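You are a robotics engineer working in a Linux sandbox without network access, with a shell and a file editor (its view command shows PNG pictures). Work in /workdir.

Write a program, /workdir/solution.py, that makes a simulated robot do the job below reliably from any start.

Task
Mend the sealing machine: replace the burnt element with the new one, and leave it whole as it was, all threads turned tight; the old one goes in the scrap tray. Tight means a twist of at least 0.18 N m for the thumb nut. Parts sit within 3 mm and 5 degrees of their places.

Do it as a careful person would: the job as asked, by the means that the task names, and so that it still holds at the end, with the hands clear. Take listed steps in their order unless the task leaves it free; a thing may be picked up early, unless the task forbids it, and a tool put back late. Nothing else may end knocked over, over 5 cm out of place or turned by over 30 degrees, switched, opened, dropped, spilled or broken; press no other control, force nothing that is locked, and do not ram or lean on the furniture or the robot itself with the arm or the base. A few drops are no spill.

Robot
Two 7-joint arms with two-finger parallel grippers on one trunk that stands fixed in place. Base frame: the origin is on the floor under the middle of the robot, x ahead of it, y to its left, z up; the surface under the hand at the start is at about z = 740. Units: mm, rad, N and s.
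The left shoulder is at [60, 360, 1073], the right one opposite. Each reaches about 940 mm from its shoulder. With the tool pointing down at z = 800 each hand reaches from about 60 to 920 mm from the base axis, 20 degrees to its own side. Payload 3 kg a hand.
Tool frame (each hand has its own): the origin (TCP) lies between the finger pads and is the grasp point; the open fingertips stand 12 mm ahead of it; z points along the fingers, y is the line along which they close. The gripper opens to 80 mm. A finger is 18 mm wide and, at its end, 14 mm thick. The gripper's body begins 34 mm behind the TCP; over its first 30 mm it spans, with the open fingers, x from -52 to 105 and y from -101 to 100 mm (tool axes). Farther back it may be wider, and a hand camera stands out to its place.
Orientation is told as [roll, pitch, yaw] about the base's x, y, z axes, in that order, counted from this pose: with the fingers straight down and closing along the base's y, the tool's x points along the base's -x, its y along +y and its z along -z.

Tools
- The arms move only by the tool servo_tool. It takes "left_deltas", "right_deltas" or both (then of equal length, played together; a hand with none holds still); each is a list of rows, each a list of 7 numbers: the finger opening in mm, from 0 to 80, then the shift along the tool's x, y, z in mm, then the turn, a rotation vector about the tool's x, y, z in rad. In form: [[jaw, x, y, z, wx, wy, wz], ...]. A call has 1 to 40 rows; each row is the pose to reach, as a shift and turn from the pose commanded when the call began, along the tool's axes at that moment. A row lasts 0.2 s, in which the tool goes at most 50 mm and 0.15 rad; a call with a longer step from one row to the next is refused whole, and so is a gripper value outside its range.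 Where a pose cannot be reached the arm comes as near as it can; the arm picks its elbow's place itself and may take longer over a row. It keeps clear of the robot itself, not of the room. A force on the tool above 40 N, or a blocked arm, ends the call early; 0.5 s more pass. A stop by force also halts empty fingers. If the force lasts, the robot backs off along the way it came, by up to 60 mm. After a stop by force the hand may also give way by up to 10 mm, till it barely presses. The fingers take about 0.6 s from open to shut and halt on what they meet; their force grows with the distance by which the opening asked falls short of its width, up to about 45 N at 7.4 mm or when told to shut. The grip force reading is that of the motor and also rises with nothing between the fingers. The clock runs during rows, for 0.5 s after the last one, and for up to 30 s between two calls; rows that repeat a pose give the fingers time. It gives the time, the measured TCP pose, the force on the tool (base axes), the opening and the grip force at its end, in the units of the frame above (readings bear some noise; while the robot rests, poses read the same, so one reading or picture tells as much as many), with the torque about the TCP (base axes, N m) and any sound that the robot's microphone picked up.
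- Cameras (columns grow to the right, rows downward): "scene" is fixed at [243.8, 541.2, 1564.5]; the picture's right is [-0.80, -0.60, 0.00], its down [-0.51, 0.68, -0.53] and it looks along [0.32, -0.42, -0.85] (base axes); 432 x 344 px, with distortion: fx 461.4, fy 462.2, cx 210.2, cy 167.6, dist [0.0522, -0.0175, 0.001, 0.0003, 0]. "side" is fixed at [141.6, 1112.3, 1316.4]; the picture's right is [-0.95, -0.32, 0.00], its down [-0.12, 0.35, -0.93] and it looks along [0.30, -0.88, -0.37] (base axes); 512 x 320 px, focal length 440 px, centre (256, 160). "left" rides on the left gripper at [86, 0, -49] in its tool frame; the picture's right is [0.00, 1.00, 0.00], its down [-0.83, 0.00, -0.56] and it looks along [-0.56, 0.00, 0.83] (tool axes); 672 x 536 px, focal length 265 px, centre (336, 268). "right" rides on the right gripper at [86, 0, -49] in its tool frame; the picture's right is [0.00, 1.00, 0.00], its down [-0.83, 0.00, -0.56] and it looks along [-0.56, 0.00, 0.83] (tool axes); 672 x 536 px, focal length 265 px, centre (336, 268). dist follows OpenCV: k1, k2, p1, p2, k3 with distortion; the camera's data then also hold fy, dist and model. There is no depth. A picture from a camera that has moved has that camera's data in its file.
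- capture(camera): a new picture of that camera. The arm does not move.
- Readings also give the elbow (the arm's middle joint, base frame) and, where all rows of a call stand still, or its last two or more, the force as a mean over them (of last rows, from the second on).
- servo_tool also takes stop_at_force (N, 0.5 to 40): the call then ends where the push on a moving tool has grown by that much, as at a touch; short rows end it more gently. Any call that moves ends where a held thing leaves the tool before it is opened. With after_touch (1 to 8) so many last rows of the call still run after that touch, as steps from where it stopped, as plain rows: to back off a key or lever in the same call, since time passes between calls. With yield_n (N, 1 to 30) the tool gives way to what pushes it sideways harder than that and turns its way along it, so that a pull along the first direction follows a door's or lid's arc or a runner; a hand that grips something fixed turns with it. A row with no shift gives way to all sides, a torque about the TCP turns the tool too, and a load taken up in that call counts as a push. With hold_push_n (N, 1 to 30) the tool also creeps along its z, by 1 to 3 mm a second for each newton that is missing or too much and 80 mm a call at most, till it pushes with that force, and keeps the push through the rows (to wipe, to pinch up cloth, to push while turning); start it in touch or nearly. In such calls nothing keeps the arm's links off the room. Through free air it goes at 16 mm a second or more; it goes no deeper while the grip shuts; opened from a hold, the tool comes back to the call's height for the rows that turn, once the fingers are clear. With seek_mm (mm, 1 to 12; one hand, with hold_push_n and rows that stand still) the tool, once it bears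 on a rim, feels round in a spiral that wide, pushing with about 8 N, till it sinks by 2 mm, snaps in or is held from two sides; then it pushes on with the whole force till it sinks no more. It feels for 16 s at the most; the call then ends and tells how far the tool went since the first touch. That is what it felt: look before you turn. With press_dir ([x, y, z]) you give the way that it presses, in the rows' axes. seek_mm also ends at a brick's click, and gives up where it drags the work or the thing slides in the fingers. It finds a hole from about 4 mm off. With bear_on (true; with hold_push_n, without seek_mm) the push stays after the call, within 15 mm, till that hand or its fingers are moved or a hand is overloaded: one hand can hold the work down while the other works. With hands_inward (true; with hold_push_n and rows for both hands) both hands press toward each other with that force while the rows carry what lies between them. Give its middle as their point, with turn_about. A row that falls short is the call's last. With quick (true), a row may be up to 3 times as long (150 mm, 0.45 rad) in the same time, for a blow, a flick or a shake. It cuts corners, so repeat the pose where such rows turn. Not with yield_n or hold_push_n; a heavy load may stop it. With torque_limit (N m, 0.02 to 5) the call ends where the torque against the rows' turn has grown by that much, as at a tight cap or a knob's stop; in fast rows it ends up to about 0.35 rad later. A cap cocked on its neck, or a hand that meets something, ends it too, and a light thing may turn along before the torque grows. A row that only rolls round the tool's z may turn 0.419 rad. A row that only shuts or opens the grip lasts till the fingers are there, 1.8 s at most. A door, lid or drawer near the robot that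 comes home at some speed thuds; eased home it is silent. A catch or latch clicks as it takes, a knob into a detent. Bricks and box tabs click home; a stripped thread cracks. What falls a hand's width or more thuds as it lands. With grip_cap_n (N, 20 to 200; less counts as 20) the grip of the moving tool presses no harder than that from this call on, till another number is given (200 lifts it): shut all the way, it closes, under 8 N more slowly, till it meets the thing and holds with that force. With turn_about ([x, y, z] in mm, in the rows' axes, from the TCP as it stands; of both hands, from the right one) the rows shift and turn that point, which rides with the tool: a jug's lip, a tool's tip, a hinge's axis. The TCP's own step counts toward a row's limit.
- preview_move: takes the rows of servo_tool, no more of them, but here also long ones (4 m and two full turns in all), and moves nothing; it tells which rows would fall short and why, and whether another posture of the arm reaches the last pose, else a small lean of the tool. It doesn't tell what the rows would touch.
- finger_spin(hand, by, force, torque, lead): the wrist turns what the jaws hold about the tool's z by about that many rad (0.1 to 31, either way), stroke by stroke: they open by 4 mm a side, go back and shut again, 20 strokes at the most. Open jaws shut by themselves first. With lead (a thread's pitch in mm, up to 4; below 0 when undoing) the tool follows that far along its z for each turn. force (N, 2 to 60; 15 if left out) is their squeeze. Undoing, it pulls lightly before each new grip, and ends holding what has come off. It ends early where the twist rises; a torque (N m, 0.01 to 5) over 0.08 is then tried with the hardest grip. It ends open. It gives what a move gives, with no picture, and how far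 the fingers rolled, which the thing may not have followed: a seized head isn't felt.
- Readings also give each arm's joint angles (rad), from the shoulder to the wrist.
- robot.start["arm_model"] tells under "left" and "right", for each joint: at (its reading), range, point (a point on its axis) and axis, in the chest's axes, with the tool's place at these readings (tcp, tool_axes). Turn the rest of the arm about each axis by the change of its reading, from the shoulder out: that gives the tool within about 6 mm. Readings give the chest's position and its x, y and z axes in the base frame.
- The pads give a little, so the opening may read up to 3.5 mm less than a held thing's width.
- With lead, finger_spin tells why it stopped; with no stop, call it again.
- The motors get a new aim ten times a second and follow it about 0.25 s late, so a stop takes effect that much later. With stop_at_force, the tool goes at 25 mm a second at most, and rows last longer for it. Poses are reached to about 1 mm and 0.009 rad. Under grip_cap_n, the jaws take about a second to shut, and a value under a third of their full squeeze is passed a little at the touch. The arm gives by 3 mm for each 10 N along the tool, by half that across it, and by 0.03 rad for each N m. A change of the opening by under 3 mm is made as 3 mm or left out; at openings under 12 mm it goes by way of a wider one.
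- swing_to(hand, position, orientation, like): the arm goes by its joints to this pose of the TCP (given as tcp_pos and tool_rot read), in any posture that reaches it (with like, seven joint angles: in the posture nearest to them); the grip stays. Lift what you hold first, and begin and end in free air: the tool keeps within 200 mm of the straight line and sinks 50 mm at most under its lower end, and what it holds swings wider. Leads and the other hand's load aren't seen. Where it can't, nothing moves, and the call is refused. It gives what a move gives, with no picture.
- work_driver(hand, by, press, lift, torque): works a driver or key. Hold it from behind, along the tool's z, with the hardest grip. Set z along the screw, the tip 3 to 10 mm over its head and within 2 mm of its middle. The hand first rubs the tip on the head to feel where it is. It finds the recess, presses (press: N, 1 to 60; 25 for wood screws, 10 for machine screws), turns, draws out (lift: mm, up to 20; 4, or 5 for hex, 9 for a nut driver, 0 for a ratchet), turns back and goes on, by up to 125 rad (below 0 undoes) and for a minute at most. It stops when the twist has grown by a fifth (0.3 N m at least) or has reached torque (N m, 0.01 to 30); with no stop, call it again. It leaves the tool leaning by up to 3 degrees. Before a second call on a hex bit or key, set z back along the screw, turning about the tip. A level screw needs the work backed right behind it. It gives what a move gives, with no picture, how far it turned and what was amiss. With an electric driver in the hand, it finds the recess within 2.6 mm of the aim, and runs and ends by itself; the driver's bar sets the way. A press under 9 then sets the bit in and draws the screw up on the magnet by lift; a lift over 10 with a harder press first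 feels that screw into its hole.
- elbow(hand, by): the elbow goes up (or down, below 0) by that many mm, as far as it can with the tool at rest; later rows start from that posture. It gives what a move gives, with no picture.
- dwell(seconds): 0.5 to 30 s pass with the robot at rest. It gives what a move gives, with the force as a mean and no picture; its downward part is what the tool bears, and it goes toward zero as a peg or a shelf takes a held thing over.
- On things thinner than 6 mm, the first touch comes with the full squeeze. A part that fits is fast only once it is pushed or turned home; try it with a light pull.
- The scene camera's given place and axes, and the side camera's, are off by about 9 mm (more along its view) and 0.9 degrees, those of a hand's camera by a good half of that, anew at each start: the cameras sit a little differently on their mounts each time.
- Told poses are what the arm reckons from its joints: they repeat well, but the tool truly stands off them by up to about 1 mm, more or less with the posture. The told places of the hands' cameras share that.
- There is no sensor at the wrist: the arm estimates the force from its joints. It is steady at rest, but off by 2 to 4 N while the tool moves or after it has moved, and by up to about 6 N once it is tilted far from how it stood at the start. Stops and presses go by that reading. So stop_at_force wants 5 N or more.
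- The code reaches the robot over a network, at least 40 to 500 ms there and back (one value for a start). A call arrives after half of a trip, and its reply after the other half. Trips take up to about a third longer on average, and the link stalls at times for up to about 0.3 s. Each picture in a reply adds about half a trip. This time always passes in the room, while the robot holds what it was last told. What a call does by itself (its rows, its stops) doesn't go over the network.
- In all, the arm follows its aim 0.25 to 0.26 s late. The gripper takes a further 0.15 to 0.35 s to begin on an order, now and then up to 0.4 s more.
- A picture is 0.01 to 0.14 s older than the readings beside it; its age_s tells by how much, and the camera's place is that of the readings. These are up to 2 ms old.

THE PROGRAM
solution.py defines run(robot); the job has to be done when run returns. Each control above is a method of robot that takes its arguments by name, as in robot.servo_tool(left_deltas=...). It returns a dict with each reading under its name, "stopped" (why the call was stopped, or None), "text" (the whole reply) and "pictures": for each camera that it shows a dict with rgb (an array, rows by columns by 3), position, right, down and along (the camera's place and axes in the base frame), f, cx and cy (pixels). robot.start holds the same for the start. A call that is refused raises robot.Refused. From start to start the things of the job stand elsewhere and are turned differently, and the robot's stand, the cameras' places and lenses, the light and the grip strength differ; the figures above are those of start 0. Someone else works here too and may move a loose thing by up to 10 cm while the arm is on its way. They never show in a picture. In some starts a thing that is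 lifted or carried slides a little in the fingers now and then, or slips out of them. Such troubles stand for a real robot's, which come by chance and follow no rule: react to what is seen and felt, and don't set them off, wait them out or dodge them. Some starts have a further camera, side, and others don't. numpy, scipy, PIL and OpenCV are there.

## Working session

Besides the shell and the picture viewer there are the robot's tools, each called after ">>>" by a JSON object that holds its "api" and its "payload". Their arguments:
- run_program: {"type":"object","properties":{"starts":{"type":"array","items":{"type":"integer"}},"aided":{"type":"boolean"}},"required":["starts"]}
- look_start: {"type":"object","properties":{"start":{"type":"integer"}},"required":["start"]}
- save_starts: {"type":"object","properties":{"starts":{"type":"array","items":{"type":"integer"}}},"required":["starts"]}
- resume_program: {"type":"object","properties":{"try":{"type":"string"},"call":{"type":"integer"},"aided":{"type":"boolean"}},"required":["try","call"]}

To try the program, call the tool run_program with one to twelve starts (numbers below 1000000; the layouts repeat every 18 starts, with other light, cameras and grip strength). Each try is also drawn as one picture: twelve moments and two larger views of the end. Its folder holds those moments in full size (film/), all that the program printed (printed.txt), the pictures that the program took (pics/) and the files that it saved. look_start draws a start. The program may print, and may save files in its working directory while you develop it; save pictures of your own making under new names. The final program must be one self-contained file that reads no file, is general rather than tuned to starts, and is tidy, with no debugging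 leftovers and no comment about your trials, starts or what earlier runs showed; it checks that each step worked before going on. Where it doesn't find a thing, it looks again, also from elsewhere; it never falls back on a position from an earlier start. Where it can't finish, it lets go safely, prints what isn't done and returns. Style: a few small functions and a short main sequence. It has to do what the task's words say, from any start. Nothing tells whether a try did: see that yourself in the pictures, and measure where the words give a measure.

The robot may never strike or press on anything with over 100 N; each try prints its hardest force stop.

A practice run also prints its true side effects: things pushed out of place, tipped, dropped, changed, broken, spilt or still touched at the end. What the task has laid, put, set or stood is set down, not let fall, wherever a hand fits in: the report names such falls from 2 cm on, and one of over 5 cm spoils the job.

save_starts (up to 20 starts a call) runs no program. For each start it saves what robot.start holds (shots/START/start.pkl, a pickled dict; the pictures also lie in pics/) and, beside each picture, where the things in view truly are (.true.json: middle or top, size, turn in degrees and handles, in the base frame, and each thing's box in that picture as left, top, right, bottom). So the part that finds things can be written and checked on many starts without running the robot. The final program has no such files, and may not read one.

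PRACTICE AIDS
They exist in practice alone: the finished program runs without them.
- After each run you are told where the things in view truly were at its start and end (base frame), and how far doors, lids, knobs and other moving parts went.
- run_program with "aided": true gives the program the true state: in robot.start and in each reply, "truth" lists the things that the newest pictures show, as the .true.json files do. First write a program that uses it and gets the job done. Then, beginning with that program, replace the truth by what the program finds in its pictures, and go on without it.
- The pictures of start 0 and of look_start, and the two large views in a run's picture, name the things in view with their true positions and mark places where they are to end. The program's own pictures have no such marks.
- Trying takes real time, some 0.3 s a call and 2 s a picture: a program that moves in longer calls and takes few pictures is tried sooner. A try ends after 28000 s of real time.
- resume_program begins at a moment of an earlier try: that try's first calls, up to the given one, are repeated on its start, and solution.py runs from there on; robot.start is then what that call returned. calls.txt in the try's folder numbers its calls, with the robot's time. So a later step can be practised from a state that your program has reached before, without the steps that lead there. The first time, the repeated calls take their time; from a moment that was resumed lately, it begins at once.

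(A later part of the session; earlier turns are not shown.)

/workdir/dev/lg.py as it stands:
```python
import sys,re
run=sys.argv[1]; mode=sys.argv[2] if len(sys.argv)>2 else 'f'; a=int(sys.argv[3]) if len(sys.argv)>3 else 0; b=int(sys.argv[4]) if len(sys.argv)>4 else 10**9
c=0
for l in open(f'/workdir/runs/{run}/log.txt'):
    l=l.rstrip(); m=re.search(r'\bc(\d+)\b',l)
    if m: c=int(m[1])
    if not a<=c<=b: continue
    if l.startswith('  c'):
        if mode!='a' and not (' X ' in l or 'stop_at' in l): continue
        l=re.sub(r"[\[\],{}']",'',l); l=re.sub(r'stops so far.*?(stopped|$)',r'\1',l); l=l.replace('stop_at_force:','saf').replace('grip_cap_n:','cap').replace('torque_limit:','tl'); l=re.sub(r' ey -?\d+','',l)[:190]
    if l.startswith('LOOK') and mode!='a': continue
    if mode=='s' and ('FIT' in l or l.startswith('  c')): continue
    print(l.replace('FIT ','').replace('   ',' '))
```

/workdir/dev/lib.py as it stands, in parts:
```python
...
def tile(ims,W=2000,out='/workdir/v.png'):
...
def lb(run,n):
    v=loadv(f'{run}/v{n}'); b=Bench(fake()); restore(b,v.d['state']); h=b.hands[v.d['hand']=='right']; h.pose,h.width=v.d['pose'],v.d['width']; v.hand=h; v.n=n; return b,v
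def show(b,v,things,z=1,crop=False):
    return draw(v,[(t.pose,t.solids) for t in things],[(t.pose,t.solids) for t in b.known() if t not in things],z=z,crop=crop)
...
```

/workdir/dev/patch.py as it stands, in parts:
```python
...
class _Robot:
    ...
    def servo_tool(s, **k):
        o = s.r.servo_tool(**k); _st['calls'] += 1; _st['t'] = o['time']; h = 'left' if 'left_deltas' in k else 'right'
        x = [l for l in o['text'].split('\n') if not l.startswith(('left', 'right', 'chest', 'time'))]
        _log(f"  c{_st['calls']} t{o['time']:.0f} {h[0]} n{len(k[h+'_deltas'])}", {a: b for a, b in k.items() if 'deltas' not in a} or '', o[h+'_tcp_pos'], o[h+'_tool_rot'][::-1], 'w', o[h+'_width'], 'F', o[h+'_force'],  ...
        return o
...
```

```bash
cd /workdir && python3 dev/lg.py 021_start14 s | grep -v "^ ->" | tail -32 | head -22; python3 dev/lg.py 021_start14 a 395 480 | cut -c1-200 | grep -v LOOK
```

```text
!! TROUBLE refit the machine is not where it was
== refit press arm c487 t1322 cpu51
!! TROUBLE refit the machine is not where it was
== refit press arm c493 t1331 cpu53
!! TROUBLE refit the machine is not where it was
== refit press arm c499 t1340 cpu54
!! TROUBLE refit the machine is not where it was
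== refit press arm c505 t1349 cpu56
!! TROUBLE refit the machine is not where it was
== refit press arm c519 t1376 cpu60
!! TROUBLE refit the machine is not where it was
== refit press arm c525 t1385 cpu61
!! TROUBLE refit the machine is not where it was
== refit press arm c531 t1394 cpu63
!! TROUBLE refit the machine is not where it was
== park press arm c545 t1421 cpu66
!! TROUBLE park there is no room for the press arm
== park press arm c549 t1430 cpu67
!! TROUBLE park there is no room for the press arm
== park press arm c550 t1430 cpu68
!! TROUBLE park there is no room for the press arm
== park press arm c551 t1430 cpu69
  c395 t979 l n40 cap 200 567.7 150.5 823.4 -2.119 -0.003 0.002 w 24.8 F -2.1 -0.8 0.7 Tz 0.07 j3 0.218
  c396 t994 l n40 cap 200 567.2 150.2 823.3 -2.122 -0.005 0.001 w 24.7 F -2.6 -2.8 2.0 Tz 0.03 j3 0.222
  c397 t1008 l n40 cap 200 567.6 150.8 823.2 -2.119 -0.005 0.0 w 24.7 F 0.3 -2.4 0.8 Tz -0.07 j3 0.209
  c398 t1023 l n40 cap 200 567.5 150.5 823.7 -2.119 0.002 0.0 w 24.5 F -2.3 -1.9 -0.2 Tz -0.02 j3 0.201
  c399 t1037 l n40 cap 200 567.9 151.1 823.2 -2.117 -0.007 0.0 w 24.7 F -0.2 -1.7 0.2 Tz 0.04 j3 0.208
  c400 t1041 l n8 cap 200 567.8 151.0 823.1 -2.122 -0.002 -0.002 w 24.5 F -0.6 -2.0 0.8 Tz 0.11 j3 0.232
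  c401 t1042 l n2 cap 200 567.8 151.0 823.1 -2.114 -0.002 -0.002 w 34.6 F -1.1 -1.4 0.4 Tz 0.14 j3 0.229
  c402 t1045 l n10  567.5 150.8 824.2 -1.122 -0.007 0.0 w 34.6 F -1.5 -2.1 1.3 Tz 0.01 j3 0.03
  c403 t1051 l spin 567.7 150.8 824.1 -1.822 X fingers rolled: 0.698 strokes: 1
  c404 t1053 l n5  567.1 150.4 823.1 -2.119 -0.002 0.0 w 38.5 F -1.5 -2.0 0.2 Tz -0.04 j3 0.278
  c405 t1054 l n3  567.1 150.4 823.0 -2.117 -0.002 0.0 w 38.5 F -1.7 -2.1 0.3 Tz -0.04 j3 0.278
  c406 t1056 l n3  568.2 150.8 823.3 -2.117 -0.002 0.0 w 38.5 F -1.7 -1.7 0.4 Tz -0.04 j3 0.276
  c407 t1057 l n3  567.7 151.7 823.1 -2.117 -0.002 0.0 w 38.5 F -1.6 -1.7 -0.3 Tz -0.07 j3 0.276
  c408 t1058 l n3  567.3 150.6 823.1 -2.117 -0.002 0.0 w 38.5 F -1.6 -1.7 0.6 Tz -0.09 j3 0.278
  c409 t1064 l n16 cap 200 567.4 150.8 823.3 -2.126 0.004 0.0 w 24.7 F 0.5 -1.3 0.9 Tz -0.01 j3 0.281
  c410 t1066 l n2 cap 200 567.4 150.8 823.3 -2.12 0.003 0.0 w 34.6 F -0.1 -1.7 0.6 Tz 0.05 j3 0.279
  c411 t1069 l n10  567.8 150.8 823.4 -1.122 -0.003 -0.002 w 34.6 F -0.6 -1.5 0.6 Tz 0.12 j3 0.108
  c412 t1075 l spin 567.5 150.7 823.2 -1.819 X fingers rolled: 0.698 strokes: 1
  c413 t1077 l n5  567.6 150.6 823.5 -2.119 0.0 0.0 w 38.5 F -1.5 -0.8 0.9 Tz 0.12 j3 0.332
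  c414 t1083 l n16 cap 200 567.8 151.1 823.6 -2.108 0.002 0.0 w 24.3 F -0.5 -2.6 -1.2 Tz 0.36 j3 0.354
  c415 t1085 l n2 cap 200 567.8 151.1 823.6 -2.121 0.002 0.0 w 34.4 F -0.6 -1.9 -1.0 Tz 0.07 j3 0.356
  c416 t1088 l n10  567.6 150.0 824.0 -1.117 -0.005 -0.002 w 34.4 F -1.5 -2.2 0.1 Tz 0.12 j3 0.18
  c417 t1100 l spin 568.0 149.8 823.9 -1.112 X fingers rolled: 0.0 strokes: 2 stopped: the twist at the wrist rose to the torque asked for
  c418 t1102 l n8  567.8 150.1 899.8 -1.112 -0.004 -0.002 w 38.3 F -2.0 -2.1 -0.3 Tz -0.04 j3 0.22
  c419 t1103 l swing 567.9 150.3 899.9 j3 0.07
  c420 t1105 l n6  537.6 148.6 899.9 -1.516 0.002 0.0 w 38.3 F -0.8 -1.3 0.8 Tz 0.13 j3 0.131
 v75 machine s20 q0.69 at 573.9 34.3 798.1 | -1517 -3 6  d -0.3 0.2 0.1 | 1 -3 6
 v75 machine s3 q0.81 at 573.9 34.2 798.0 | -1518 -1 -0  d 0.0 -0.1 0.0 | -1 -1 -0
 v75 thumb nut s3 q0.89 at 567.3 150.9 803.0 | -1518 -0 -0  d 0.2 -0.4 -0.0 | 0 -0 -0
 v75 thumb nut s4 q0.90 at 567.4 150.5 802.4 | -1518 -4 -1  d 0.6 -0.3 -0.6 | -0 -4 -1
 -> refit machine -116.8 -0.4 5.0 | 0 -0 -0
== refit thumb nut c421 t1105 cpu43
  c422 t1109 l n7  429.6 300.3 900.1 -1.515 0.002 0.0 w 38.3 F -1.6 -1.9 0.5 Tz 0.07 j3 0.016
  c423 t1112 l n14  387.0 341.5 1110.1 0.0 0.003 0.0 w 38.3 F -1.5 -1.9 0.2 Tz 0.05 j3 0.18
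  c424 t1114 l n2 cap 200 387.1 341.5 1110.0 0.0 0.003 0.0 w 79.9 F -1.3 -2.0 0.1 Tz 0.04 j3 0.18
== take thumb nut c425 t1114 cpu43
  c426 t1118 r n15  430.5 -250.1 900.0 1.63 0.004 -0.004 w 79.9 F -0.4 0.2 0.1 Tz 0.13 j3 -0.054
  c427 t1120 r n6  402.9 -88.6 900.9 1.637 -0.005 0.0 w 79.9 F 0.3 -0.1 -0.3 Tz 0.0 j3 0.159
 v77 thumb nut s20 q0.90 at 407.1 -128.3 739.6 | 1635 0 -0  d 0.3 -0.3 -0.4 | 2 0 -0
 v77 thumb nut s4 q0.87 at 407.2 -128.0 738.3 | 1636 0 -1  d 0.3 -0.1 -1.3 | 0 0 -1
  c429 t1122 r n3  407.2 -126.9 879.9 1.637 -0.005 0.0 w 45.0 F 0.6 0.1 -1.4 Tz 0.09 j3 0.12
  c430 t1125 r n7  406.7 -128.7 791.0 1.635 0.003 0.0 w 45.0 F -0.1 0.9 -0.5 Tz 0.12 j3 0.079
  c431 t1128 r n12 saf 8 407.3 -128.0 752.9 1.635 0.003 0.0 w 45.0 F 0.1 0.2 0.4 Tz 0.19 j3 0.038
 v78 thumb nut s3 q0.58 at 405.9 -126.8 738.4 | 1635 0 -1  d 1.2 1.2 0.2 | -1 0 -0
 v78 thumb nut s4 q0.86 at 406.2 -128.4 739.9 | 1636 -10 -3  d -0.3 1.0 1.6 | 0 -11 -2
  c433 t1130 r n3  405.3 -127.4 753.1 1.635 0.003 0.0 w 45.0 F 0.3 0.4 -0.2 Tz 0.08 j3 0.038
  c434 t1131 r n3  405.9 -128.5 753.1 1.635 0.003 0.0 w 45.0 F 0.2 0.8 -0.8 Tz 0.1 j3 0.038
  c435 t1133 r n2 cap 200 405.9 -128.5 753.1 1.635 0.003 0.0 w 25.0 F 0.0 0.8 -0.8 Tz 0.11 j3 0.038
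  c436 t1135 r n8  405.7 -128.2 762.9 1.635 0.003 0.0 w 25.0 F 1.7 0.1 -0.9 Tz -0.1 j3 0.049
  c437 t1138 r n12  406.5 -128.6 899.5 1.635 0.003 0.0 w 25.0 F 0.7 -0.1 -0.7 Tz 0.01 j3 0.152
 v79 thumb nut s8 q0.94 at 406.8 -129.1 886.8 | 1637 -6 1  d 0.7 0.1 2.0 | 0 -11 -1
 -> take right 0.7 0.1 -12.5 | 0 -11 -1
  c439 t1141 r n5  509.9 -85.4 900.0 1.62 -0.005 0.002 w 25.0 F 0.6 0.6 0.3 Tz 0.05 j3 0.133
 v80 machine s20 q0.57 at 574.8 33.9 798.9 | -1523 -2 -0  d 0.4 0.9 0.9 | -5 -2 -0
 v80 machine s20 q0.16 at 637.5 -105.3 790.9 | 79 -1 0  d 36.3 -1.3 -7.1 | 29 -1 0
 v80 machine s20 q0.16 at 685.0 -102.4 805.7 | 81 2 -2  d 23.8 -0.8 7.7 | 31 2 -2
 v80 machine s20 q0.08 at 463.0 -102.3 787.6 | -46 5 3  d -20.7 10.5 -10.4 | -96 5 3
 v80 machine s3 q0.66 at 574.8 33.9 798.4 | -1521 -2 1  d -0.1 0.0 0.4 | 2 -2 1
 v80 thumb nut s8 q0.91 at 510.0 -85.5 887.3 | 1620 -16 2  d 0.1 0.0 -0.1 | 0 -1 -0
  c441 t1145 r n4  580.6 -82.8 900.7 1.618 0.0 -0.005 w 25.0 F 0.0 0.4 -0.6 Tz 0.08 j3 0.108
  c442 t1148 r n9  580.9 -83.4 839.7 1.625 0.011 0.002 w 25.0 F -0.3 -1.0 -0.9 Tz 0.02 j3 0.072
 v81 thumb nut s8 q0.95 at 581.2 -84.1 827.3 | 1625 5 2  d -0.4 0.0 0.3 | 0 4 -0
 v81 machine s3 q0.51 at 574.3 33.6 798.3 | -1519 -1 1  d 0.3 -0.5 0.3 | 2 -1 1
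  c444 t1150 r n3  579.9 -82.8 835.2 1.625 0.011 0.002 w 25.0 F -0.7 0.5 -1.0 Tz 0.12 j3 0.072
  c445 t1151 r n3  580.2 -83.6 835.2 1.616 0.011 0.002 w 25.0 F 0.4 0.4 -1.2 Tz 0.13 j3 0.07
  c446 t1156 r n22 saf 6 580.0 -83.0 821.9 1.616 0.011 0.002 w 25.0 F -0.2 -0.8 1.1 Tz 0.18 j3 0.068 X stopped in row 17 (right hand): the force on the tool changed by as much as was asked; 
  c447 t1157 r n2 cap 200 580.0 -83.0 821.8 1.616 0.011 0.002 w 35.1 F -0.1 -0.7 0.8 Tz 0.17 j3 0.068
== tighten thumb nut c447 t1157 cpu47
  c448 t1159 r n7  580.7 -82.9 823.1 1.021 -0.003 0.002 w 35.1 F 0.7 -0.2 0.5 Tz 0.05 j3 -0.026
  c449 t1160 r n3  580.1 -83.4 823.3 1.021 -0.003 0.002 w 35.1 F -0.1 -0.1 0.8 Tz 0.02 j3 -0.026
  c450 t1174 r n40 cap 200 579.4 -84.6 823.9 1.03 -0.002 -0.002 w 24.5 F -1.3 -2.6 0.5 Tz 0.27 j3 -0.024
  c451 t1189 r n40 cap 200 579.6 -84.2 823.2 1.04 -0.001 -0.002 w 24.5 F -2.4 -2.6 0.8 Tz 0.33 j3 -0.017
  c452 t1204 r n40 cap 200 579.8 -84.0 823.7 1.037 -0.002 0.0 w 24.8 F 0.5 0.4 0.2 Tz 0.46 j3 -0.016
  c453 t1218 r n40 cap 200 579.3 -83.5 822.9 1.039 -0.007 0.002 w 24.7 F -0.4 3.0 -1.0 Tz 0.49 j3 -0.017
  c454 t1233 r n40 cap 200 579.6 -83.5 823.1 1.026 -0.005 -0.002 w 24.7 F 0.0 2.6 -0.5 Tz 0.17 j3 -0.026
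  c455 t1248 r n40 cap 200 578.9 -81.4 824.5 1.042 -0.002 0.005 w 24.7 F -2.0 2.5 1.8 Tz 0.41 j3 -0.012
  c456 t1252 r n8 cap 200 579.2 -83.1 822.8 1.03 -0.002 0.005 w 24.8 F -3.4 -0.1 -0.3 Tz 0.45 j3 -0.014
  c457 t1253 r n2 cap 200 580.3 -83.3 823.8 1.026 -0.002 0.005 w 34.7 F -0.1 0.2 -0.6 Tz 0.07 j3 -0.016
  c458 t1256 r n10  580.4 -83.7 823.4 2.019 0.003 0.0 w 34.7 F 1.2 0.2 0.4 Tz 0.02 j3 0.176
  c459 t1268 r spin 579.4 -84.5 822.7 1.991 X fingers rolled: 0.017 strokes: 2 stopped: the twist at the wrist rose to the torque asked for
  c460 t1271 r n8  579.5 -84.1 899.8 1.991 0.002 0.0 w 39.1 F 0.0 0.0 -0.7 Tz 0.0 j3 0.216
  c461 t1272 r swing 579.6 -84.2 899.7 j3 0.035
  c462 t1274 r n5  550.0 -84.3 900.2 1.619 0.0 -0.003 w 39.1 F 1.9 -0.5 -1.2 Tz 0.06 j3 -0.003
 v82 machine s20 q0.61 at 570.4 32.4 798.4 | -1491 -2 3  d 1.0 -3.9 0.4 | 29 -2 3
 v82 machine s3 q0.65 at 570.7 32.6 798.1 | -1492 -2 0  d -0.1 0.3 0.1 | -1 -2 0
 v82 thumb nut s3 q0.86 at 580.4 -82.2 803.0 | 1650 -0 -0  d 1.8 -0.6 0.0 | 0 -0 -0
 v82 thumb nut s4 q0.91 at 580.0 -83.1 805.0 | 1650 -8 0  d 1.0 -0.2 2.0 | 0 -8 0
 -> refit machine 115.2 0.6 5.0 | -3142 -0 -0
== refit press arm c463 t1274 cpu48
  c464 t1277 r n7  430.1 -249.2 899.8 1.621 0.0 -0.002 w 39.1 F 0.0 0.7 -0.9 Tz 0.08 j3 -0.091
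  c465 t1281 r n15  386.4 -340.4 1110.5 0.0 0.009 0.004 w 39.1 F -0.3 0.4 -1.9 Tz 0.07 j3 0.066
  c466 t1283 r n2 cap 200 386.5 -340.4 1110.5 0.0 0.009 0.004 w 79.9 F -0.4 0.4 -1.9 Tz 0.08 j3 0.066
== take press arm c467 t1283 cpu49
  c468 t1286 r n8  431.3 -250.9 899.9 0.778 -0.002 -0.004 w 79.9 F 0.9 0.3 0.4 Tz 0.11 j3 0.086
  c469 t1289 r n10  734.5 -345.4 900.6 0.778 0.0 -0.005 w 79.9 F -0.6 0.1 -1.2 Tz 0.05 j3 -0.014
 v84 press arm s20 q0.91 at 737.5 -342.5 739.4 | 780 -4 -0  d 0.2 -0.0 -0.5 | 0 -4 -1
 v84 press arm s4 q0.87 at 737.3 -342.7 739.2 | 781 -7 -1  d -0.2 -0.0 -0.2 | 0 -3 -0
  c471 t1291 r n3  733.8 -345.7 879.8 0.787 -0.004 0.004 w 52.0 F 1.5 -0.9 -0.3 Tz 0.19 j3 -0.007
  c472 t1293 r n6  733.4 -346.5 801.6 0.778 0.002 0.002 w 52.0 F 0.0 1.2 -0.1 Tz 0.12 j3 -0.009
  c473 t1296 r n12 saf 8 733.6 -346.3 765.2 0.778 0.002 0.002 w 52.0 F 0.8 0.9 0.8 Tz 0.14 j3 -0.005
 v85 press arm s3 q0.79 at 736.4 -342.7 739.6 | 779 -6 -1  d -0.7 0.7 0.4 | -2 1 -0
 v85 press arm s4 q0.80 at 736.5 -342.6 739.6 | 778 -4 -3  d -0.6 0.6 0.3 | -2 3 -2
  c475 t1298 r n3  732.7 -345.3 764.9 0.778 0.002 0.002 w 52.0 F 0.3 0.5 0.1 Tz 0.09 j3 -0.005
  c476 t1300 r n3  732.5 -346.4 765.0 0.778 0.002 0.002 w 52.0 F 0.4 1.2 -0.1 Tz 0.08 j3 -0.005
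  c477 t1301 r n2 cap 200 732.3 -346.4 765.1 0.778 0.002 0.0 w 32.0 F -0.3 1.2 -0.1 Tz 0.18 j3 -0.005
  c478 t1306 r n18  732.6 -346.2 794.9 0.778 0.004 0.002 w 32.0 F 0.9 -0.3 -3.5 Tz -0.11 j3 -0.028
  c479 t1308 r n10  732.0 -346.4 899.7 0.778 0.004 0.002 w 32.0 F -0.7 -0.2 -3.9 Tz 0.01 j3 -0.028
 v86 press arm s8 q0.89 at 735.0 -343.8 874.5 | 781 -6 2  d -0.1 0.2 -0.0 | 1 -11 -1
 -> take right 4.9 0.2 -25.0 | 1 -11 -1
```

```bash
cd /workdir && grep -n " X " runs/021_start4/log.txt | grep -v "changed by as much" | cut -c1-300; python3 dev/lg.py 021_start4 a 428 452 | cut -c1-170 | grep -v LOOK; echo; python3 dev/lg.py 021_start1 s | grep -v "^ ->" | sed -n 20,50p | tr '\n' ';'
```

```text
576:  c388 t1027 l spin [747.4, 150.4, 823.8] -2.623 X fingers rolled: 0.698 strokes: 1
581:  c393 t1045 l spin [747.3, 150.6, 823.8] -2.62 X fingers rolled: 0.698 strokes: 1
587:  c399 t1071 l spin [747.1, 150.0, 823.7] -2.177 X fingers rolled: 0.157 strokes: 2 stopped: the twist at the wrist rose to the torque asked for
650:  c440 t1148 r n40 {'grip_cap_n': 200} [592.5, -21.3, 823.4] [1.405, 0.009, 0.014] w 25.0 F [-1.3, -3.8, 4.8] Tz -0.03 j3 0.166 ey -249 X stops so far: 1, the hardest at 40 N stopped in row 5 (right hand): the force on the tool passed its limit at 40 N (the readings are from after the stop); the
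655:  c441 t1151 r n8  [592.6, -21.9, 899.7] [1.399, 0.007, 0.01] w 25.0 F [0.3, -1.7, -1.6] Tz -0.08 j3 0.192 ey -264 X stops so far: 1, the hardest at 40 N
656:  c442 t1153 r n9  [429.7, -249.5, 899.7] [1.4, 0.004, 0.005] w 25.0 F [-0.5, -0.5, -2.6] Tz -0.1 j3 0.12 ey -344 X stops so far: 1, the hardest at 40 N
657:  c443 t1156 r n13  [384.6, -340.3, 1109.1] [0.002, -0.005, 0.004] w 25.0 F [2.1, 0.3, -1.5] Tz 0.0 j3 0.168 ey -324 X stops so far: 1, the hardest at 40 N
658:  c444 t1158 r n2 {'grip_cap_n': 200} [384.7, -340.3, 1109.0] [0.002, -0.005, 0.004] w 80.0 F [2.2, 0.3, -1.0] Tz -0.01 j3 0.168 ey -324 X heard: thud, thud stops so far: 1, the hardest at 40 N
661:  c446 t1162 r n9  [430.5, -249.7, 900.6] [0.817, 0.002, 0.002] w 80.0 F [0.0, -0.5, -2.5] Tz -0.07 j3 0.22 ey -339 X stops so far: 1, the hardest at 40 N
662:  c447 t1163 r swing [430.3, -249.9, 900.8] j3 0.077 X stops so far: 1, the hardest at 40 N
663:  c448 t1166 r n10  [615.5, 9.1, 899.9] [0.817, 0.002, 0.002] w 80.0 F [0.0, -0.2, -0.6] Tz 0.1 j3 0.11 ey -241 X stops so far: 1, the hardest at 40 N
677:  c450 t1172 r n10  [430.5, -249.8, 899.4] [0.817, 0.002, 0.002] w 80.0 F [-0.2, -0.1, -1.8] Tz -0.01 j3 0.028 ey -349 X stops so far: 1, the hardest at 40 N
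678:  c451 t1174 r n9  [385.2, -340.5, 1109.9] [0.005, -0.005, 0.0] w 80.0 F [-0.2, 0.7, -1.1] Tz -0.19 j3 0.031 ey -361 X stops so far: 1, the hardest at 40 N
681:  c453 t1178 r n9  [430.5, -249.7, 899.6] [0.833, 0.0, -0.002] w 80.0 F [-0.6, -0.4, -1.0] Tz 0.04 j3 0.021 ey -349 X stops so far: 1, the hardest at 40 N
682:  c454 t1181 r n10  [620.0, 8.4, 900.5] [0.831, 0.0, -0.001] w 80.0 F [-0.1, 0.2, -2.0] Tz -0.03 j3 0.133 ey -243 X stops so far: 1, the hardest at 40 N
696:  c456 t1186 r n10  [430.6, -249.6, 900.1] [0.832, -0.002, 0.007] w 80.0 F [0.6, -1.3, -0.2] Tz -0.07 j3 0.052 ey -348 X stops so far: 1, the hardest at 40 N
697:  c457 t1189 r n9  [385.8, -340.3, 1109.9] [0.004, -0.004, -0.004] w 80.0 F [1.6, -0.8, -1.4] Tz -0.05 j3 0.026 ey -362 X stops so far: 1, the hardest at 40 N
700:  c459 t1192 r n9  [430.4, -249.7, 899.7] [0.836, 0.0, 0.0] w 80.0 F [-0.4, -0.1, -1.9] Tz -0.09 j3 0.009 ey -350 X stops so far: 1, the hardest at 40 N
701:  c460 t1195 r n10  [619.1, 9.3, 899.8] [0.836, 0.002, 0.0] w 80.0 F [1.0, -0.7, -0.7] Tz -0.03 j3 0.124 ey -242 X stops so far: 1, the hardest at 40 N
715:  c462 t1201 r n10  [430.4, -249.3, 899.3] [0.836, 0.0, 0.0] w 80.0 F [-0.7, 0.8, -1.2] Tz 0.06 j3 0.044 ey -348 X stops so far: 1, the hardest at 40 N
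716:  c463 t1203 r n9  [386.3, -340.3, 1109.9] [0.002, 0.0, 0.0] w 80.0 F [-1.2, 1.0, -0.1] Tz -0.17 j3 0.024 ey -363 X stops so far: 1, the hardest at 40 N
719:  c465 t1207 r n9  [430.1, -249.5, 900.4] [0.834, -0.002, 0.003] w 80.0 F [0.7, 0.3, -1.3] Tz -0.07 j3 0.005 ey -350 X stops so far: 1, the hardest at 40 N
720:  c466 t1210 r n10  [620.1, 8.4, 899.7] [0.832, 0.0, 0.003] w 80.0 F [1.8, -1.3, -1.4] Tz -0.05 j3 0.119 ey -242 X stops so far: 1, the hardest at 40 N
734:  c468 t1215 r n10  [429.9, -248.9, 900.4] [0.834, 0.002, -0.005] w 80.0 F [0.0, 0.4, -0.3] Tz -0.04 j3 0.04 ey -348 X stops so far: 1, the hardest at 40 N
735:  c469 t1217 r n9  [386.4, -340.7, 1109.6] [0.003, -0.002, 0.001] w 80.0 F [-1.9, -0.6, -0.5] Tz -0.02 j3 0.035 ey -360 X stops so far: 1, the hardest at 40 N
738:  c471 t1221 r n9  [430.6, -249.5, 900.4] [0.831, 0.0, 0.0] w 80.0 F [0.8, -0.1, -2.7] Tz 0.01 j3 0.028 ey -349 X stops so far: 1, the hardest at 40 N
739:  c472 t1223 r n10  [619.2, 8.0, 900.1] [0.838, -0.002, -0.002] w 80.0 F [-0.2, -0.7, -1.0] Tz -0.1 j3 0.138 ey -244 X stops so far: 1, the hardest at 40 N
753:  c474 t1229 r n10  [429.4, -248.8, 900.2] [0.838, 0.0, 0.0] w 80.0 F [0.0, 0.0, -1.4] Tz 0.09 j3 0.063 ey -347 X stops so far: 1, the hardest at 40 N
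754:  c475 t1231 r n9  [386.2, -340.6, 1110.2] [0.003, 0.003, 0.002] w 80.0 F [0.7, -0.5, -1.5] Tz 0.15 j3 0.019 ey -364 X stops so far: 1, the hardest at 40 N
757:  c477 t1235 r n9  [431.4, -250.0, 899.8] [0.832, 0.004, 0.002] w 80.0 F [-1.8, -1.2, 0.4] Tz -0.11 j3 0.005 ey -350 X stops so far: 1, the hardest at 40 N
758:  c478 t1238 r n10  [619.9, 8.7, 901.8] [0.836, -0.004, -0.002] w 80.0 F [0.6, -0.8, -2.8] Tz -0.13 j3 0.12 ey -242 X stops so far: 1, the hardest at 40 N
772:  c480 t1243 r n10  [428.8, -249.7, 900.0] [0.836, -0.006, -0.002] w 80.0 F [0.0, -0.9, -0.8] Tz -0.08 j3 0.04 ey -349 X stops so far: 1, the hardest at 40 N
773:  c481 t1246 r n9  [386.7, -339.4, 1110.2] [-0.003, 0.0, -0.002] w 80.0 F [-0.5, -1.6, -0.8] Tz -0.04 j3 0.044 ey -358 X stops so far: 1, the hardest at 40 N
776:  c483 t1249 r n9  [429.6, -249.2, 899.7] [0.834, 0.002, 0.005] w 80.0 F [-1.1, -1.6, -1.6] Tz -0.1 j3 0.031 ey -349 X stops so far: 1, the hardest at 40 N
777:  c484 t1252 r n10  [618.6, 8.6, 899.4] [0.842, 0.003, -0.005] w 80.0 F [0.8, -2.4, -2.5] Tz -0.13 j3 0.136 ey -243 X stops so far: 1, the hardest at 40 N
790:  c486 t1257 r n10  [429.5, -248.4, 899.4] [0.841, 0.0, 0.006] w 80.0 F [-0.8, -0.1, 0.4] Tz 0.05 j3 0.061 ey -347 X stops so far: 1, the hardest at 40 N
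791:  c487 t1260 r n9  [384.8, -339.9, 1109.9] [-0.004, -0.005, -0.003] w 80.0 F [-0.7, -1.4, -1.0] Tz -0.09 j3 0.033 ey -361 X stops so far: 1, the hardest at 40 N
  c428 t1125 r n4  588.6 -19.3 899.7 0.822 0.005 0.005 w 25.0 F 0.5 -0.1 -1.9 Tz -0.05 j3 0.068
  c429 t1128 r n8  588.2 -20.3 839.3 0.822 0.005 0.005 w 25.0 F 1.1 0.4 -2.8 Tz -0.08 j3 0.037
 v81 thumb nut s8 q0.89 at 588.6 -20.4 826.3 | 823 -5 6  d 0.2 0.0 -0.2 | -0 -2 1
 v81 machine s3 q0.52 at 668.0 65.4 798.2 | -2320 1 0  d 0.2 -0.2 0.2 | 2 1 0
  c431 t1130 r n3  588.1 -20.3 836.2 0.815 0.009 -0.009 w 25.0 F 1.5 0.3 -1.5 Tz 0.02 j3 0.026
  c432 t1131 r n3  588.1 -20.3 836.1 0.824 0.009 -0.009 w 25.0 F 1.4 0.0 -0.2 Tz 0.03 j3 0.028
  c433 t1135 r n22 saf 6 588.2 -20.1 821.9 0.824 0.009 -0.009 w 25.0 F 1.9 0.6 0.5 Tz 0.1 j3 0.028 X stopped in row 17 (right hand): the force on the tool changed by as m
  c434 t1138 r n2 cap 200 588.2 -20.4 823.5 0.825 0.008 -0.005 w 35.2 F -1.9 -0.1 5.1 Tz 0.02 j3 0.03
== tighten thumb nut c434 t1138 cpu47
  c435 t1140 r n7  585.7 -20.4 823.3 0.23 0.003 -0.011 w 35.2 F -8.5 -3.6 6.2 Tz 0.46 j3 -0.08
  c436 t1141 r n3  586.0 -20.4 823.2 0.227 0.009 -0.009 w 35.4 F -15.1 -5.5 11.1 Tz 0.44 j3 -0.077
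  c437 t1142 r n3  586.5 -20.4 823.2 0.225 0.013 -0.009 w 35.4 F -17.2 -6.2 9.9 Tz 0.49 j3 -0.079
  c438 t1144 r n3  587.1 -20.0 823.2 0.222 0.017 -0.009 w 35.6 F -23.8 -8.7 13.2 Tz 0.65 j3 -0.077
  c439 t1145 r n3  588.3 -20.0 823.2 0.222 0.017 -0.009 w 35.4 F -23.9 -8.8 11.4 Tz 0.68 j3 -0.077
  c440 t1148 r n40 cap 200 592.5 -21.3 823.4 1.405 0.009 0.014 w 25.0 F -1.3 -3.8 4.8 Tz -0.03 j3 0.166 X stopped in row 5 (right hand): the force on the tool passed its 
!! TROUBLE tighten the fingers were stopped at the nut
!! TROUBLE refit the fingers were stopped at the nut
 -> refit machine 117.0 0.0 11.0 | 3142 0 0
== refit thumb nut c440 t1148 cpu47
  c441 t1151 r n8  592.6 -21.9 899.7 1.399 0.007 0.01 w 25.0 F 0.3 -1.7 -1.6 Tz -0.08 j3 0.192 X 
  c442 t1153 r n9  429.7 -249.5 899.7 1.4 0.004 0.005 w 25.0 F -0.5 -0.5 -2.6 Tz -0.1 j3 0.12 X 
  c443 t1156 r n13  384.6 -340.3 1109.1 0.002 -0.005 0.004 w 25.0 F 2.1 0.3 -1.5 Tz 0.0 j3 0.168 X 
  c444 t1158 r n2 cap 200 384.7 -340.3 1109.0 0.002 -0.005 0.004 w 80.0 F 2.2 0.3 -1.0 Tz -0.01 j3 0.168 X heard: thud thud 
== take thumb nut c445 t1158 cpu47
  c446 t1162 r n9  430.5 -249.7 900.6 0.817 0.002 0.002 w 80.0 F 0.0 -0.5 -2.5 Tz -0.07 j3 0.22 X 
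  c447 t1163 r swing 430.3 -249.9 900.8 j3 0.077 X 
  c448 t1166 r n10  615.5 9.1 899.9 0.817 0.002 0.002 w 80.0 F 0.0 -0.2 -0.6 Tz 0.1 j3 0.11 X 
 v83 machine s20 q0.53 at 671.2 65.5 797.8 | -2305 -4 2  d -2.2 2.3 -0.2 | 16 -4 2
 v83 machine s20 q0.51 at 671.4 65.6 797.7 | -2304 -3 3  d -11.4 -0.5 -0.3 | -13 -3 3
 v83 machine s20 q0.30 at 636.7 28.1 800.2 | -2292 2 1  d -0.6 -1.3 2.2 | -1 2 1
 v83 machine s20 q0.32 at 616.2 4.6 797.2 | -2301 -8 6  d -5.6 -0.9 -0.8 | -10 -8 6
 v83 machine s3 q0.60 at 671.8 65.7 798.1 | -2306 1 0  d -0.5 0.2 0.1 | -1 1 0
 v83 thumb nut s3 q0.24 at 590.7 -22.5 809.0 | 836 -0 -0  d -2.7 1.0 -0.0 | 0 -0 -0
 v83 thumb nut s4 q0.22 at 591.0 -22.3 807.9 | 836 -3 -0  d -2.4 0.9 -1.1 | 0 -3 -0
!! TROUBLE take the thumb nut is not where it was
 -> take machine 117.0 0.0 11.0 | 3142 0 0
!! TROUBLE refit the thumb nut is not where it was
 -> refit machine 117.0 0.0 11.0 | 3142 0 0
== refit thumb nut c449 t1166 cpu50
  c450 t1172 r n10  430.5 -249.8 899.4 0.817 0.002 0.002 w 80.0 F -0.2 -0.1 -1.8 Tz -0.01 j3 0.028 X 
  c451 t1174 r n9  385.2 -340.5 1109.9 0.005 -0.005 0.0 w 80.0 F -0.2 0.7 -1.1 Tz -0.19 j3 0.031 X 
== take thumb nut c452 t1174 cpu50

== refit new element c259 t666 cpu31;== take new element c263 t673 cpu32;== refit tape cover c296 t736 cpu34;== take tape cover c301 t746 cpu34;== refit clamp frame c337 t808 cpu37;== take clamp frame c342 t818 cpu37;== refit thumb nut c375 t879 cpu42;== take thumb nut c380 t889 cpu42;== tighten thumb nut c409 t937 cpu44;== refit thumb nut c440 t1094 cpu45;== take thumb nut c445 t1103 cpu45;== tighten thumb nut c474 t1155 cpu49;== refit press arm c490 t1271 cpu50;== take press arm c494 t1280 cpu50;!! TROUBLE take the fingers did not get round the press arm;!! TROUBLE refit the fingers did not get round the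 press arm;== refit press arm c503 t1296 cpu51;== take press arm c508 t1305 cpu51;!! TROUBLE take the fingers did not get round the press arm;!! TROUBLE refit the fingers did not get round the press arm;== refit press arm c515 t1318 cpu52;== take press arm c520 t1328 cpu52;!! TROUBLE refit the machine is not to be seen;== refit press arm c564 t1417 cpu64;!! TROUBLE refit the machine is not to be seen;== refit press arm c580 t1450 cpu70;!! TROUBLE refit the machine is not seen clearly;== refit press arm c626 t1542 cpu81;!! TROUBLE refit the right hand did not get through;== refit press arm c629 t1553 cpu81;!! TROUBLE refit the right hand did not get through;
```

```bash
cd /workdir && python3 dev/lg.py 021_start14 f 480 490 | cut -c1-140; python3 - <<'E'
import sys; sys.path.insert(0,'/workdir/dev')
from lib import *
ims=[]
for n in (87,88):
    b,v=lb('021_start14',n); ims.append(show(b,v,[b.machine],z=1.4))
tile(ims,2100)
E
```

```text
 v86 press arm s8 q0.89 at 735.0 -343.8 874.5 | 781 -6 2  d -0.1 0.2 -0.0 | 1 -11 -1
 -> take right 4.9 0.2 -25.0 | 1 -11 -1
 v87 machine s20 q0.51 at 573.2 33.2 793.3 | -1484 9 33  d -0.4 2.5 -4.7 | 8 9 33
 v87 machine s20 q0.00 at 481.6 517.8 798.0 | -1492 0 0  d 0.0 0.0 0.0 | 0 0 0
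 v87 machine s20 q0.00 at 435.6 508.7 798.0 | -1442 0 0  d 0.0 0.0 0.0 | -0 0 0
 v87 machine s20 q0.07 at 492.9 96.6 796.5 | -1609 0 -0  d -5.6 11.0 -1.5 | 33 0 -0
 v87 machine s3 q0.92 at 570.8 33.1 798.0 | -1492 0 -0  d -0.2 -2.4 -0.0 | -7 0 -0
 v87 press arm s8 q0.94 at 499.1 27.4 875.0 | 1656 -4 -0  d 1.6 -0.1 -0.1 | -0 5 0
 v88 press arm s8 q0.93 at 571.3 30.6 848.2 | 1648 -3 -2  d -1.6 0.1 -0.2 | 0 -0 -1
 v88 machine s3 q0.00 at 570.8 33.1 798.0 | -1492 0 0  d -0.0 0.0 0.0 | -0 0 0
!! TROUBLE refit the machine is not where it was
 -> refit right 4.8 0.1 -25.3 | 1 -6 -1
== refit press arm c487 t1322 cpu51
 v89 machine s20 q0.43 at 575.4 33.4 792.1 | -1496 -6 -11  d 0.1 4.6 -5.9 | -5 -6 -11
 v89 machine s20 q0.00 at 488.6 502.8 798.0 | -1542 0 0  d 0.0 0.0 0.0 | -0 0 0
 v89 machine s20 q0.00 at 441.6 496.7 798.0 | -1442 0 0  d 0.0 0.0 0.0 | -0 0 0
 v89 machine s20 q0.06 at 493.9 124.4 798.5 | -1635 -1 -0  d -30.3 7.2 0.5 | 7 -1 -0
 v89 machine s3 q0.93 at 570.8 33.2 797.9 | -1492 -0 -0  d -0.1 -4.6 -0.1 | 4 -0 -0
 v89 press arm s8 q0.95 at 501.1 27.8 874.6 | 1647 -1 -1  d 1.2 -0.1 0.2 | -0 1 0
```

View /workdir/v.png

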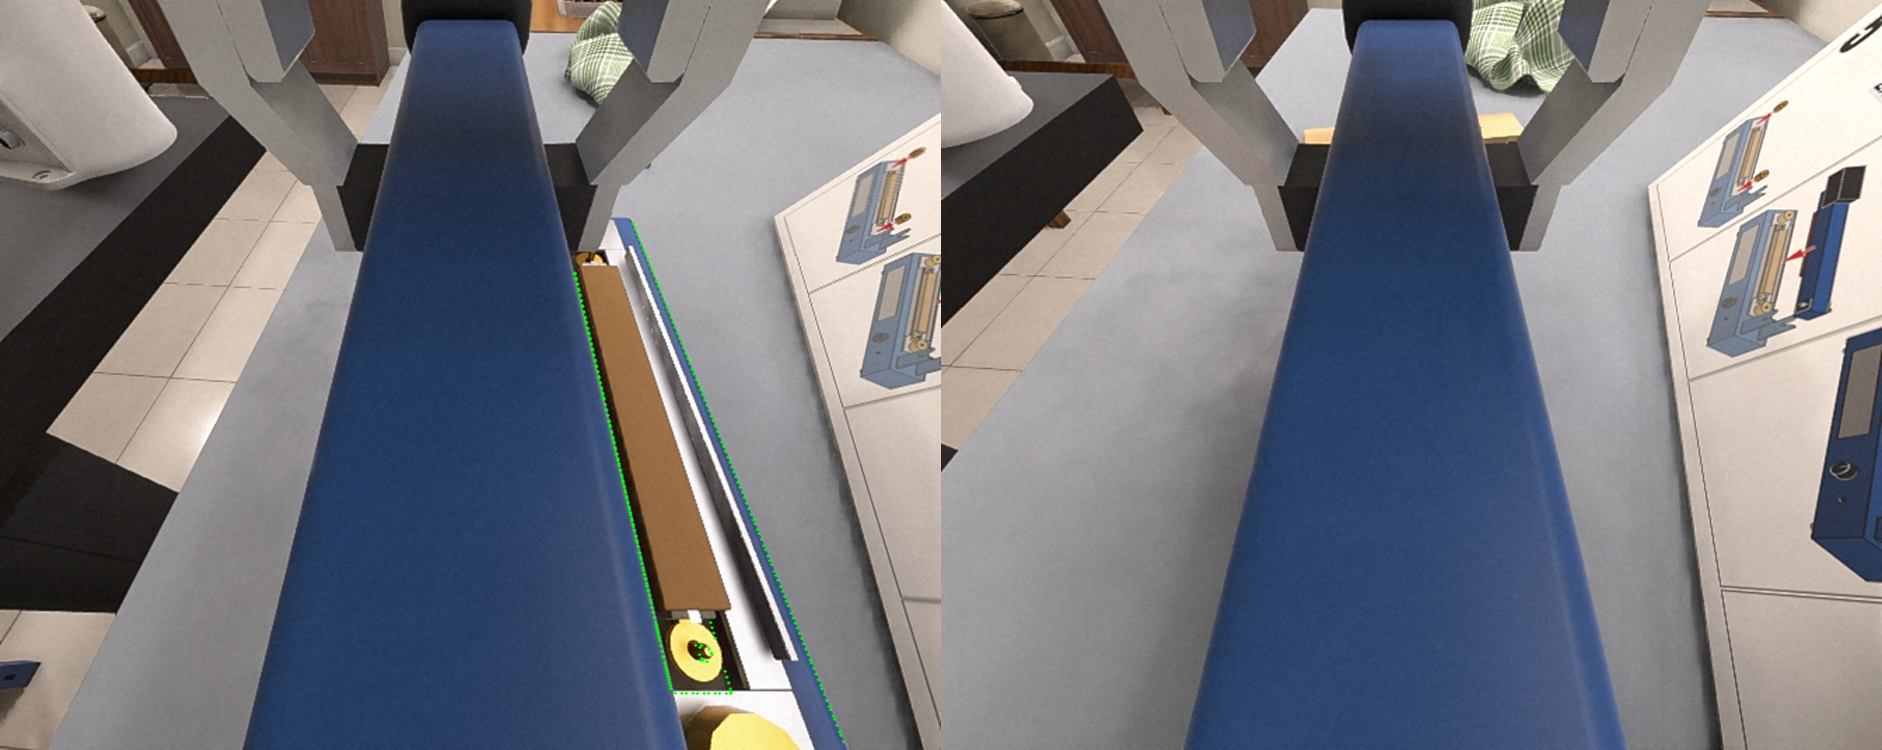

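```bash
cd /workdir && sed -i "s/('left', 'right', 'chest', 'time')/('left', 'right', 'chest', 'time', 'stops so far')/g" dev/patch.py; grep -n -B6 "TROUBLE .* machine is not where" runs/021_start1/log.txt | head -8 | cut -c1-170; python3 dev/lg.py 021_start1 a 494 503 | cut -c1-150; python3 dev/lg.py 021_start1 a 30 60 | grep -A3 -B3 saf | cut -c1-150 | tail -12;  python3 - <<'E'
import sys; sys.path.insert(0,'/workdir/dev')
from lib import *
import re
L=[l for l in open('runs/021_start1/log.txt') if l.startswith('LOOK')]
ns=[int(l.split()[1][1:]) for l in L if 494<=int(l.split()[2][1:])<=503][-2:]
ims=[]
for n in ns:
    b,v=lb('021_start1',n); ims.append(show(b,v,[b.arm],z=1.2))
tile(ims,2100)
E
```

```text
73-   FIT v12 press arm s4 q0.87 at 463.6 -60.1 809.7 | 1997 -17 -1  d -1.1 -0.2 -1.3 | 1 -17 -1
74-  c36 t79 r n3  [465.9, -62.0, 880.5] [1.997, 0.0, 0.0] w 52.1 F [0.4, 0.1, 0.2] Tz 0.03 j3 0.052 ey -279 
75-  c37 t80 r n3  [465.2, -62.9, 874.3] [1.997, 0.0, 0.0] w 52.1 F [-0.3, 1.1, 0.8] Tz 0.06 j3 0.052 ey -278 
76-  c38 t83 r n12 {'stop_at_force': 8} [465.2, -63.1, 836.0] [2.005, 0.0, 0.0] w 52.1 F [0.1, 1.7, 1.1] Tz -0.01 j3 0.052 ey -263 
77-LOOK v13 c39 right 464.7 -64.0 835.8 | 2005 1 1
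78-   FIT v13 machine s3 q0.00 at 463.0 -59.2 798.0 | -1146 0 0  d 0.0 0.0 0.0 | 0 0 0
79:!! TROUBLE take the machine is not where it was
80-   -> take machine -0.8 0.2 12.9 | -3138 -1 0
LOOK v86 c494 right 386.5 -340.2 1109.6 | -0 6 -0
== take press arm c494 t1280 cpu50
  c495 t1283 r n8  430.5 -249.4 900.6 0.129 0.0 0.001 w 79.8 F -1.2 -0.2 0.1 Tz 0.14 j3 0.375
  c496 t1285 r swing 430.3 -249.4 900.6 j3 0.084
  c497 t1287 r n9  598.8 -474.2 900.2 0.127 0.0 0.002 w 79.8 F -0.1 -0.2 0.6 Tz 0.08 j3 -0.223
  c498 t1288 r swing 598.7 -474.3 899.9 j3 -0.075
LOOK v87 c499 right 598.5 -473.9 899.7 | 129 -0 2
 v87 press arm s20 q0.94 at 603.6 -473.6 739.3 | 128 -7 -1  d 0.1 0.0 -0.7 | -0 -6 -1
 v87 press arm s4 q0.88 at 603.3 -474.0 735.2 | 132 -45 -1  d -0.4 -0.3 -4.1 | 4 -38 -0
  c500 t1290 r n3  597.5 -474.9 880.2 0.127 -0.002 0.002 w 51.8 F -0.2 -0.5 0.3 Tz 0.05 j3 -0.073
  c501 t1292 r n7  596.9 -474.8 797.9 0.138 0.0 0.002 w 51.8 F 0.4 0.1 0.2 Tz 0.14 j3 -0.024
  c502 t1296 r n12 saf 8 597.0 -475.3 760.4 0.129 0.002 0.002 w 51.8 F 1.3 0.2 1.1 Tz 0.09 j3 -0.021
LOOK v88 c503 right 597.0 -474.8 760.5 | 129 2 2
 v88 press arm s3 q0.47 at 603.6 -475.9 735.2 | 147 -45 -2  d 0.1 -2.0 0.0 | 15 0 0
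 v88 press arm s4 q0.90 at 603.4 -473.4 740.1 | 125 -3 -2  d 0.4 0.5 4.9 | -7 42 -1
!! TROUBLE take the fingers did not get round the press arm
 -> take None 603.4 -473.4 740.1 | 125 -3 -2
!! TROUBLE refit the fingers did not get round the press arm
 -> refit None 603.4 -473.4 740.1 | 125 -3 -2
== refit press arm c503 t1296 cpu51
  c38 t83 r n12 saf 8 465.2 -63.1 836.0 2.005 0.0 0.0 w 52.1 F 0.1 1.7 1.1 Tz -0.01 j3 0.052
LOOK v13 c39 right 464.7 -64.0 835.8 | 2005 1 1
 v13 machine s3 q0.00 at 463.0 -59.2 798.0 | -1146 0 0  d 0.0 0.0 0.0 | 0 0 0
!! TROUBLE take the machine is not where it was
--
 v15 press arm s4 q0.84 at 463.2 -59.2 810.5 | 1999 -7 1  d -0.9 0.1 -0.4 | -0 -5 1
  c48 t103 r n3  466.1 -61.5 880.7 1.995 -0.002 -0.002 w 52.1 F 0.1 -0.4 1.0 Tz 0.04 j3 0.037
  c49 t104 r n3  464.6 -63.3 873.7 2.004 -0.002 -0.002 w 52.1 F 0.5 0.1 0.9 Tz 0.1 j3 0.037
  c50 t107 r n12 saf 8 465.3 -62.6 836.1 2.004 0.003 0.007 w 52.1 F -0.5 0.6 -0.5 Tz 0.09 j3 0.037
LOOK v16 c51 right 464.7 -63.8 836.2 | 2004 3 7
 v16 machine s3 q0.99 at 463.0 -59.0 798.0 | -1148 0 0  d -0.1 0.0 0.0 | -2 0 0
  c52 t109 r n3  464.9 -61.3 836.3 1.995 0.004 0.007 w 52.1 F -0.2 -0.5 -1.1 Tz 0.07 j3 0.035
```

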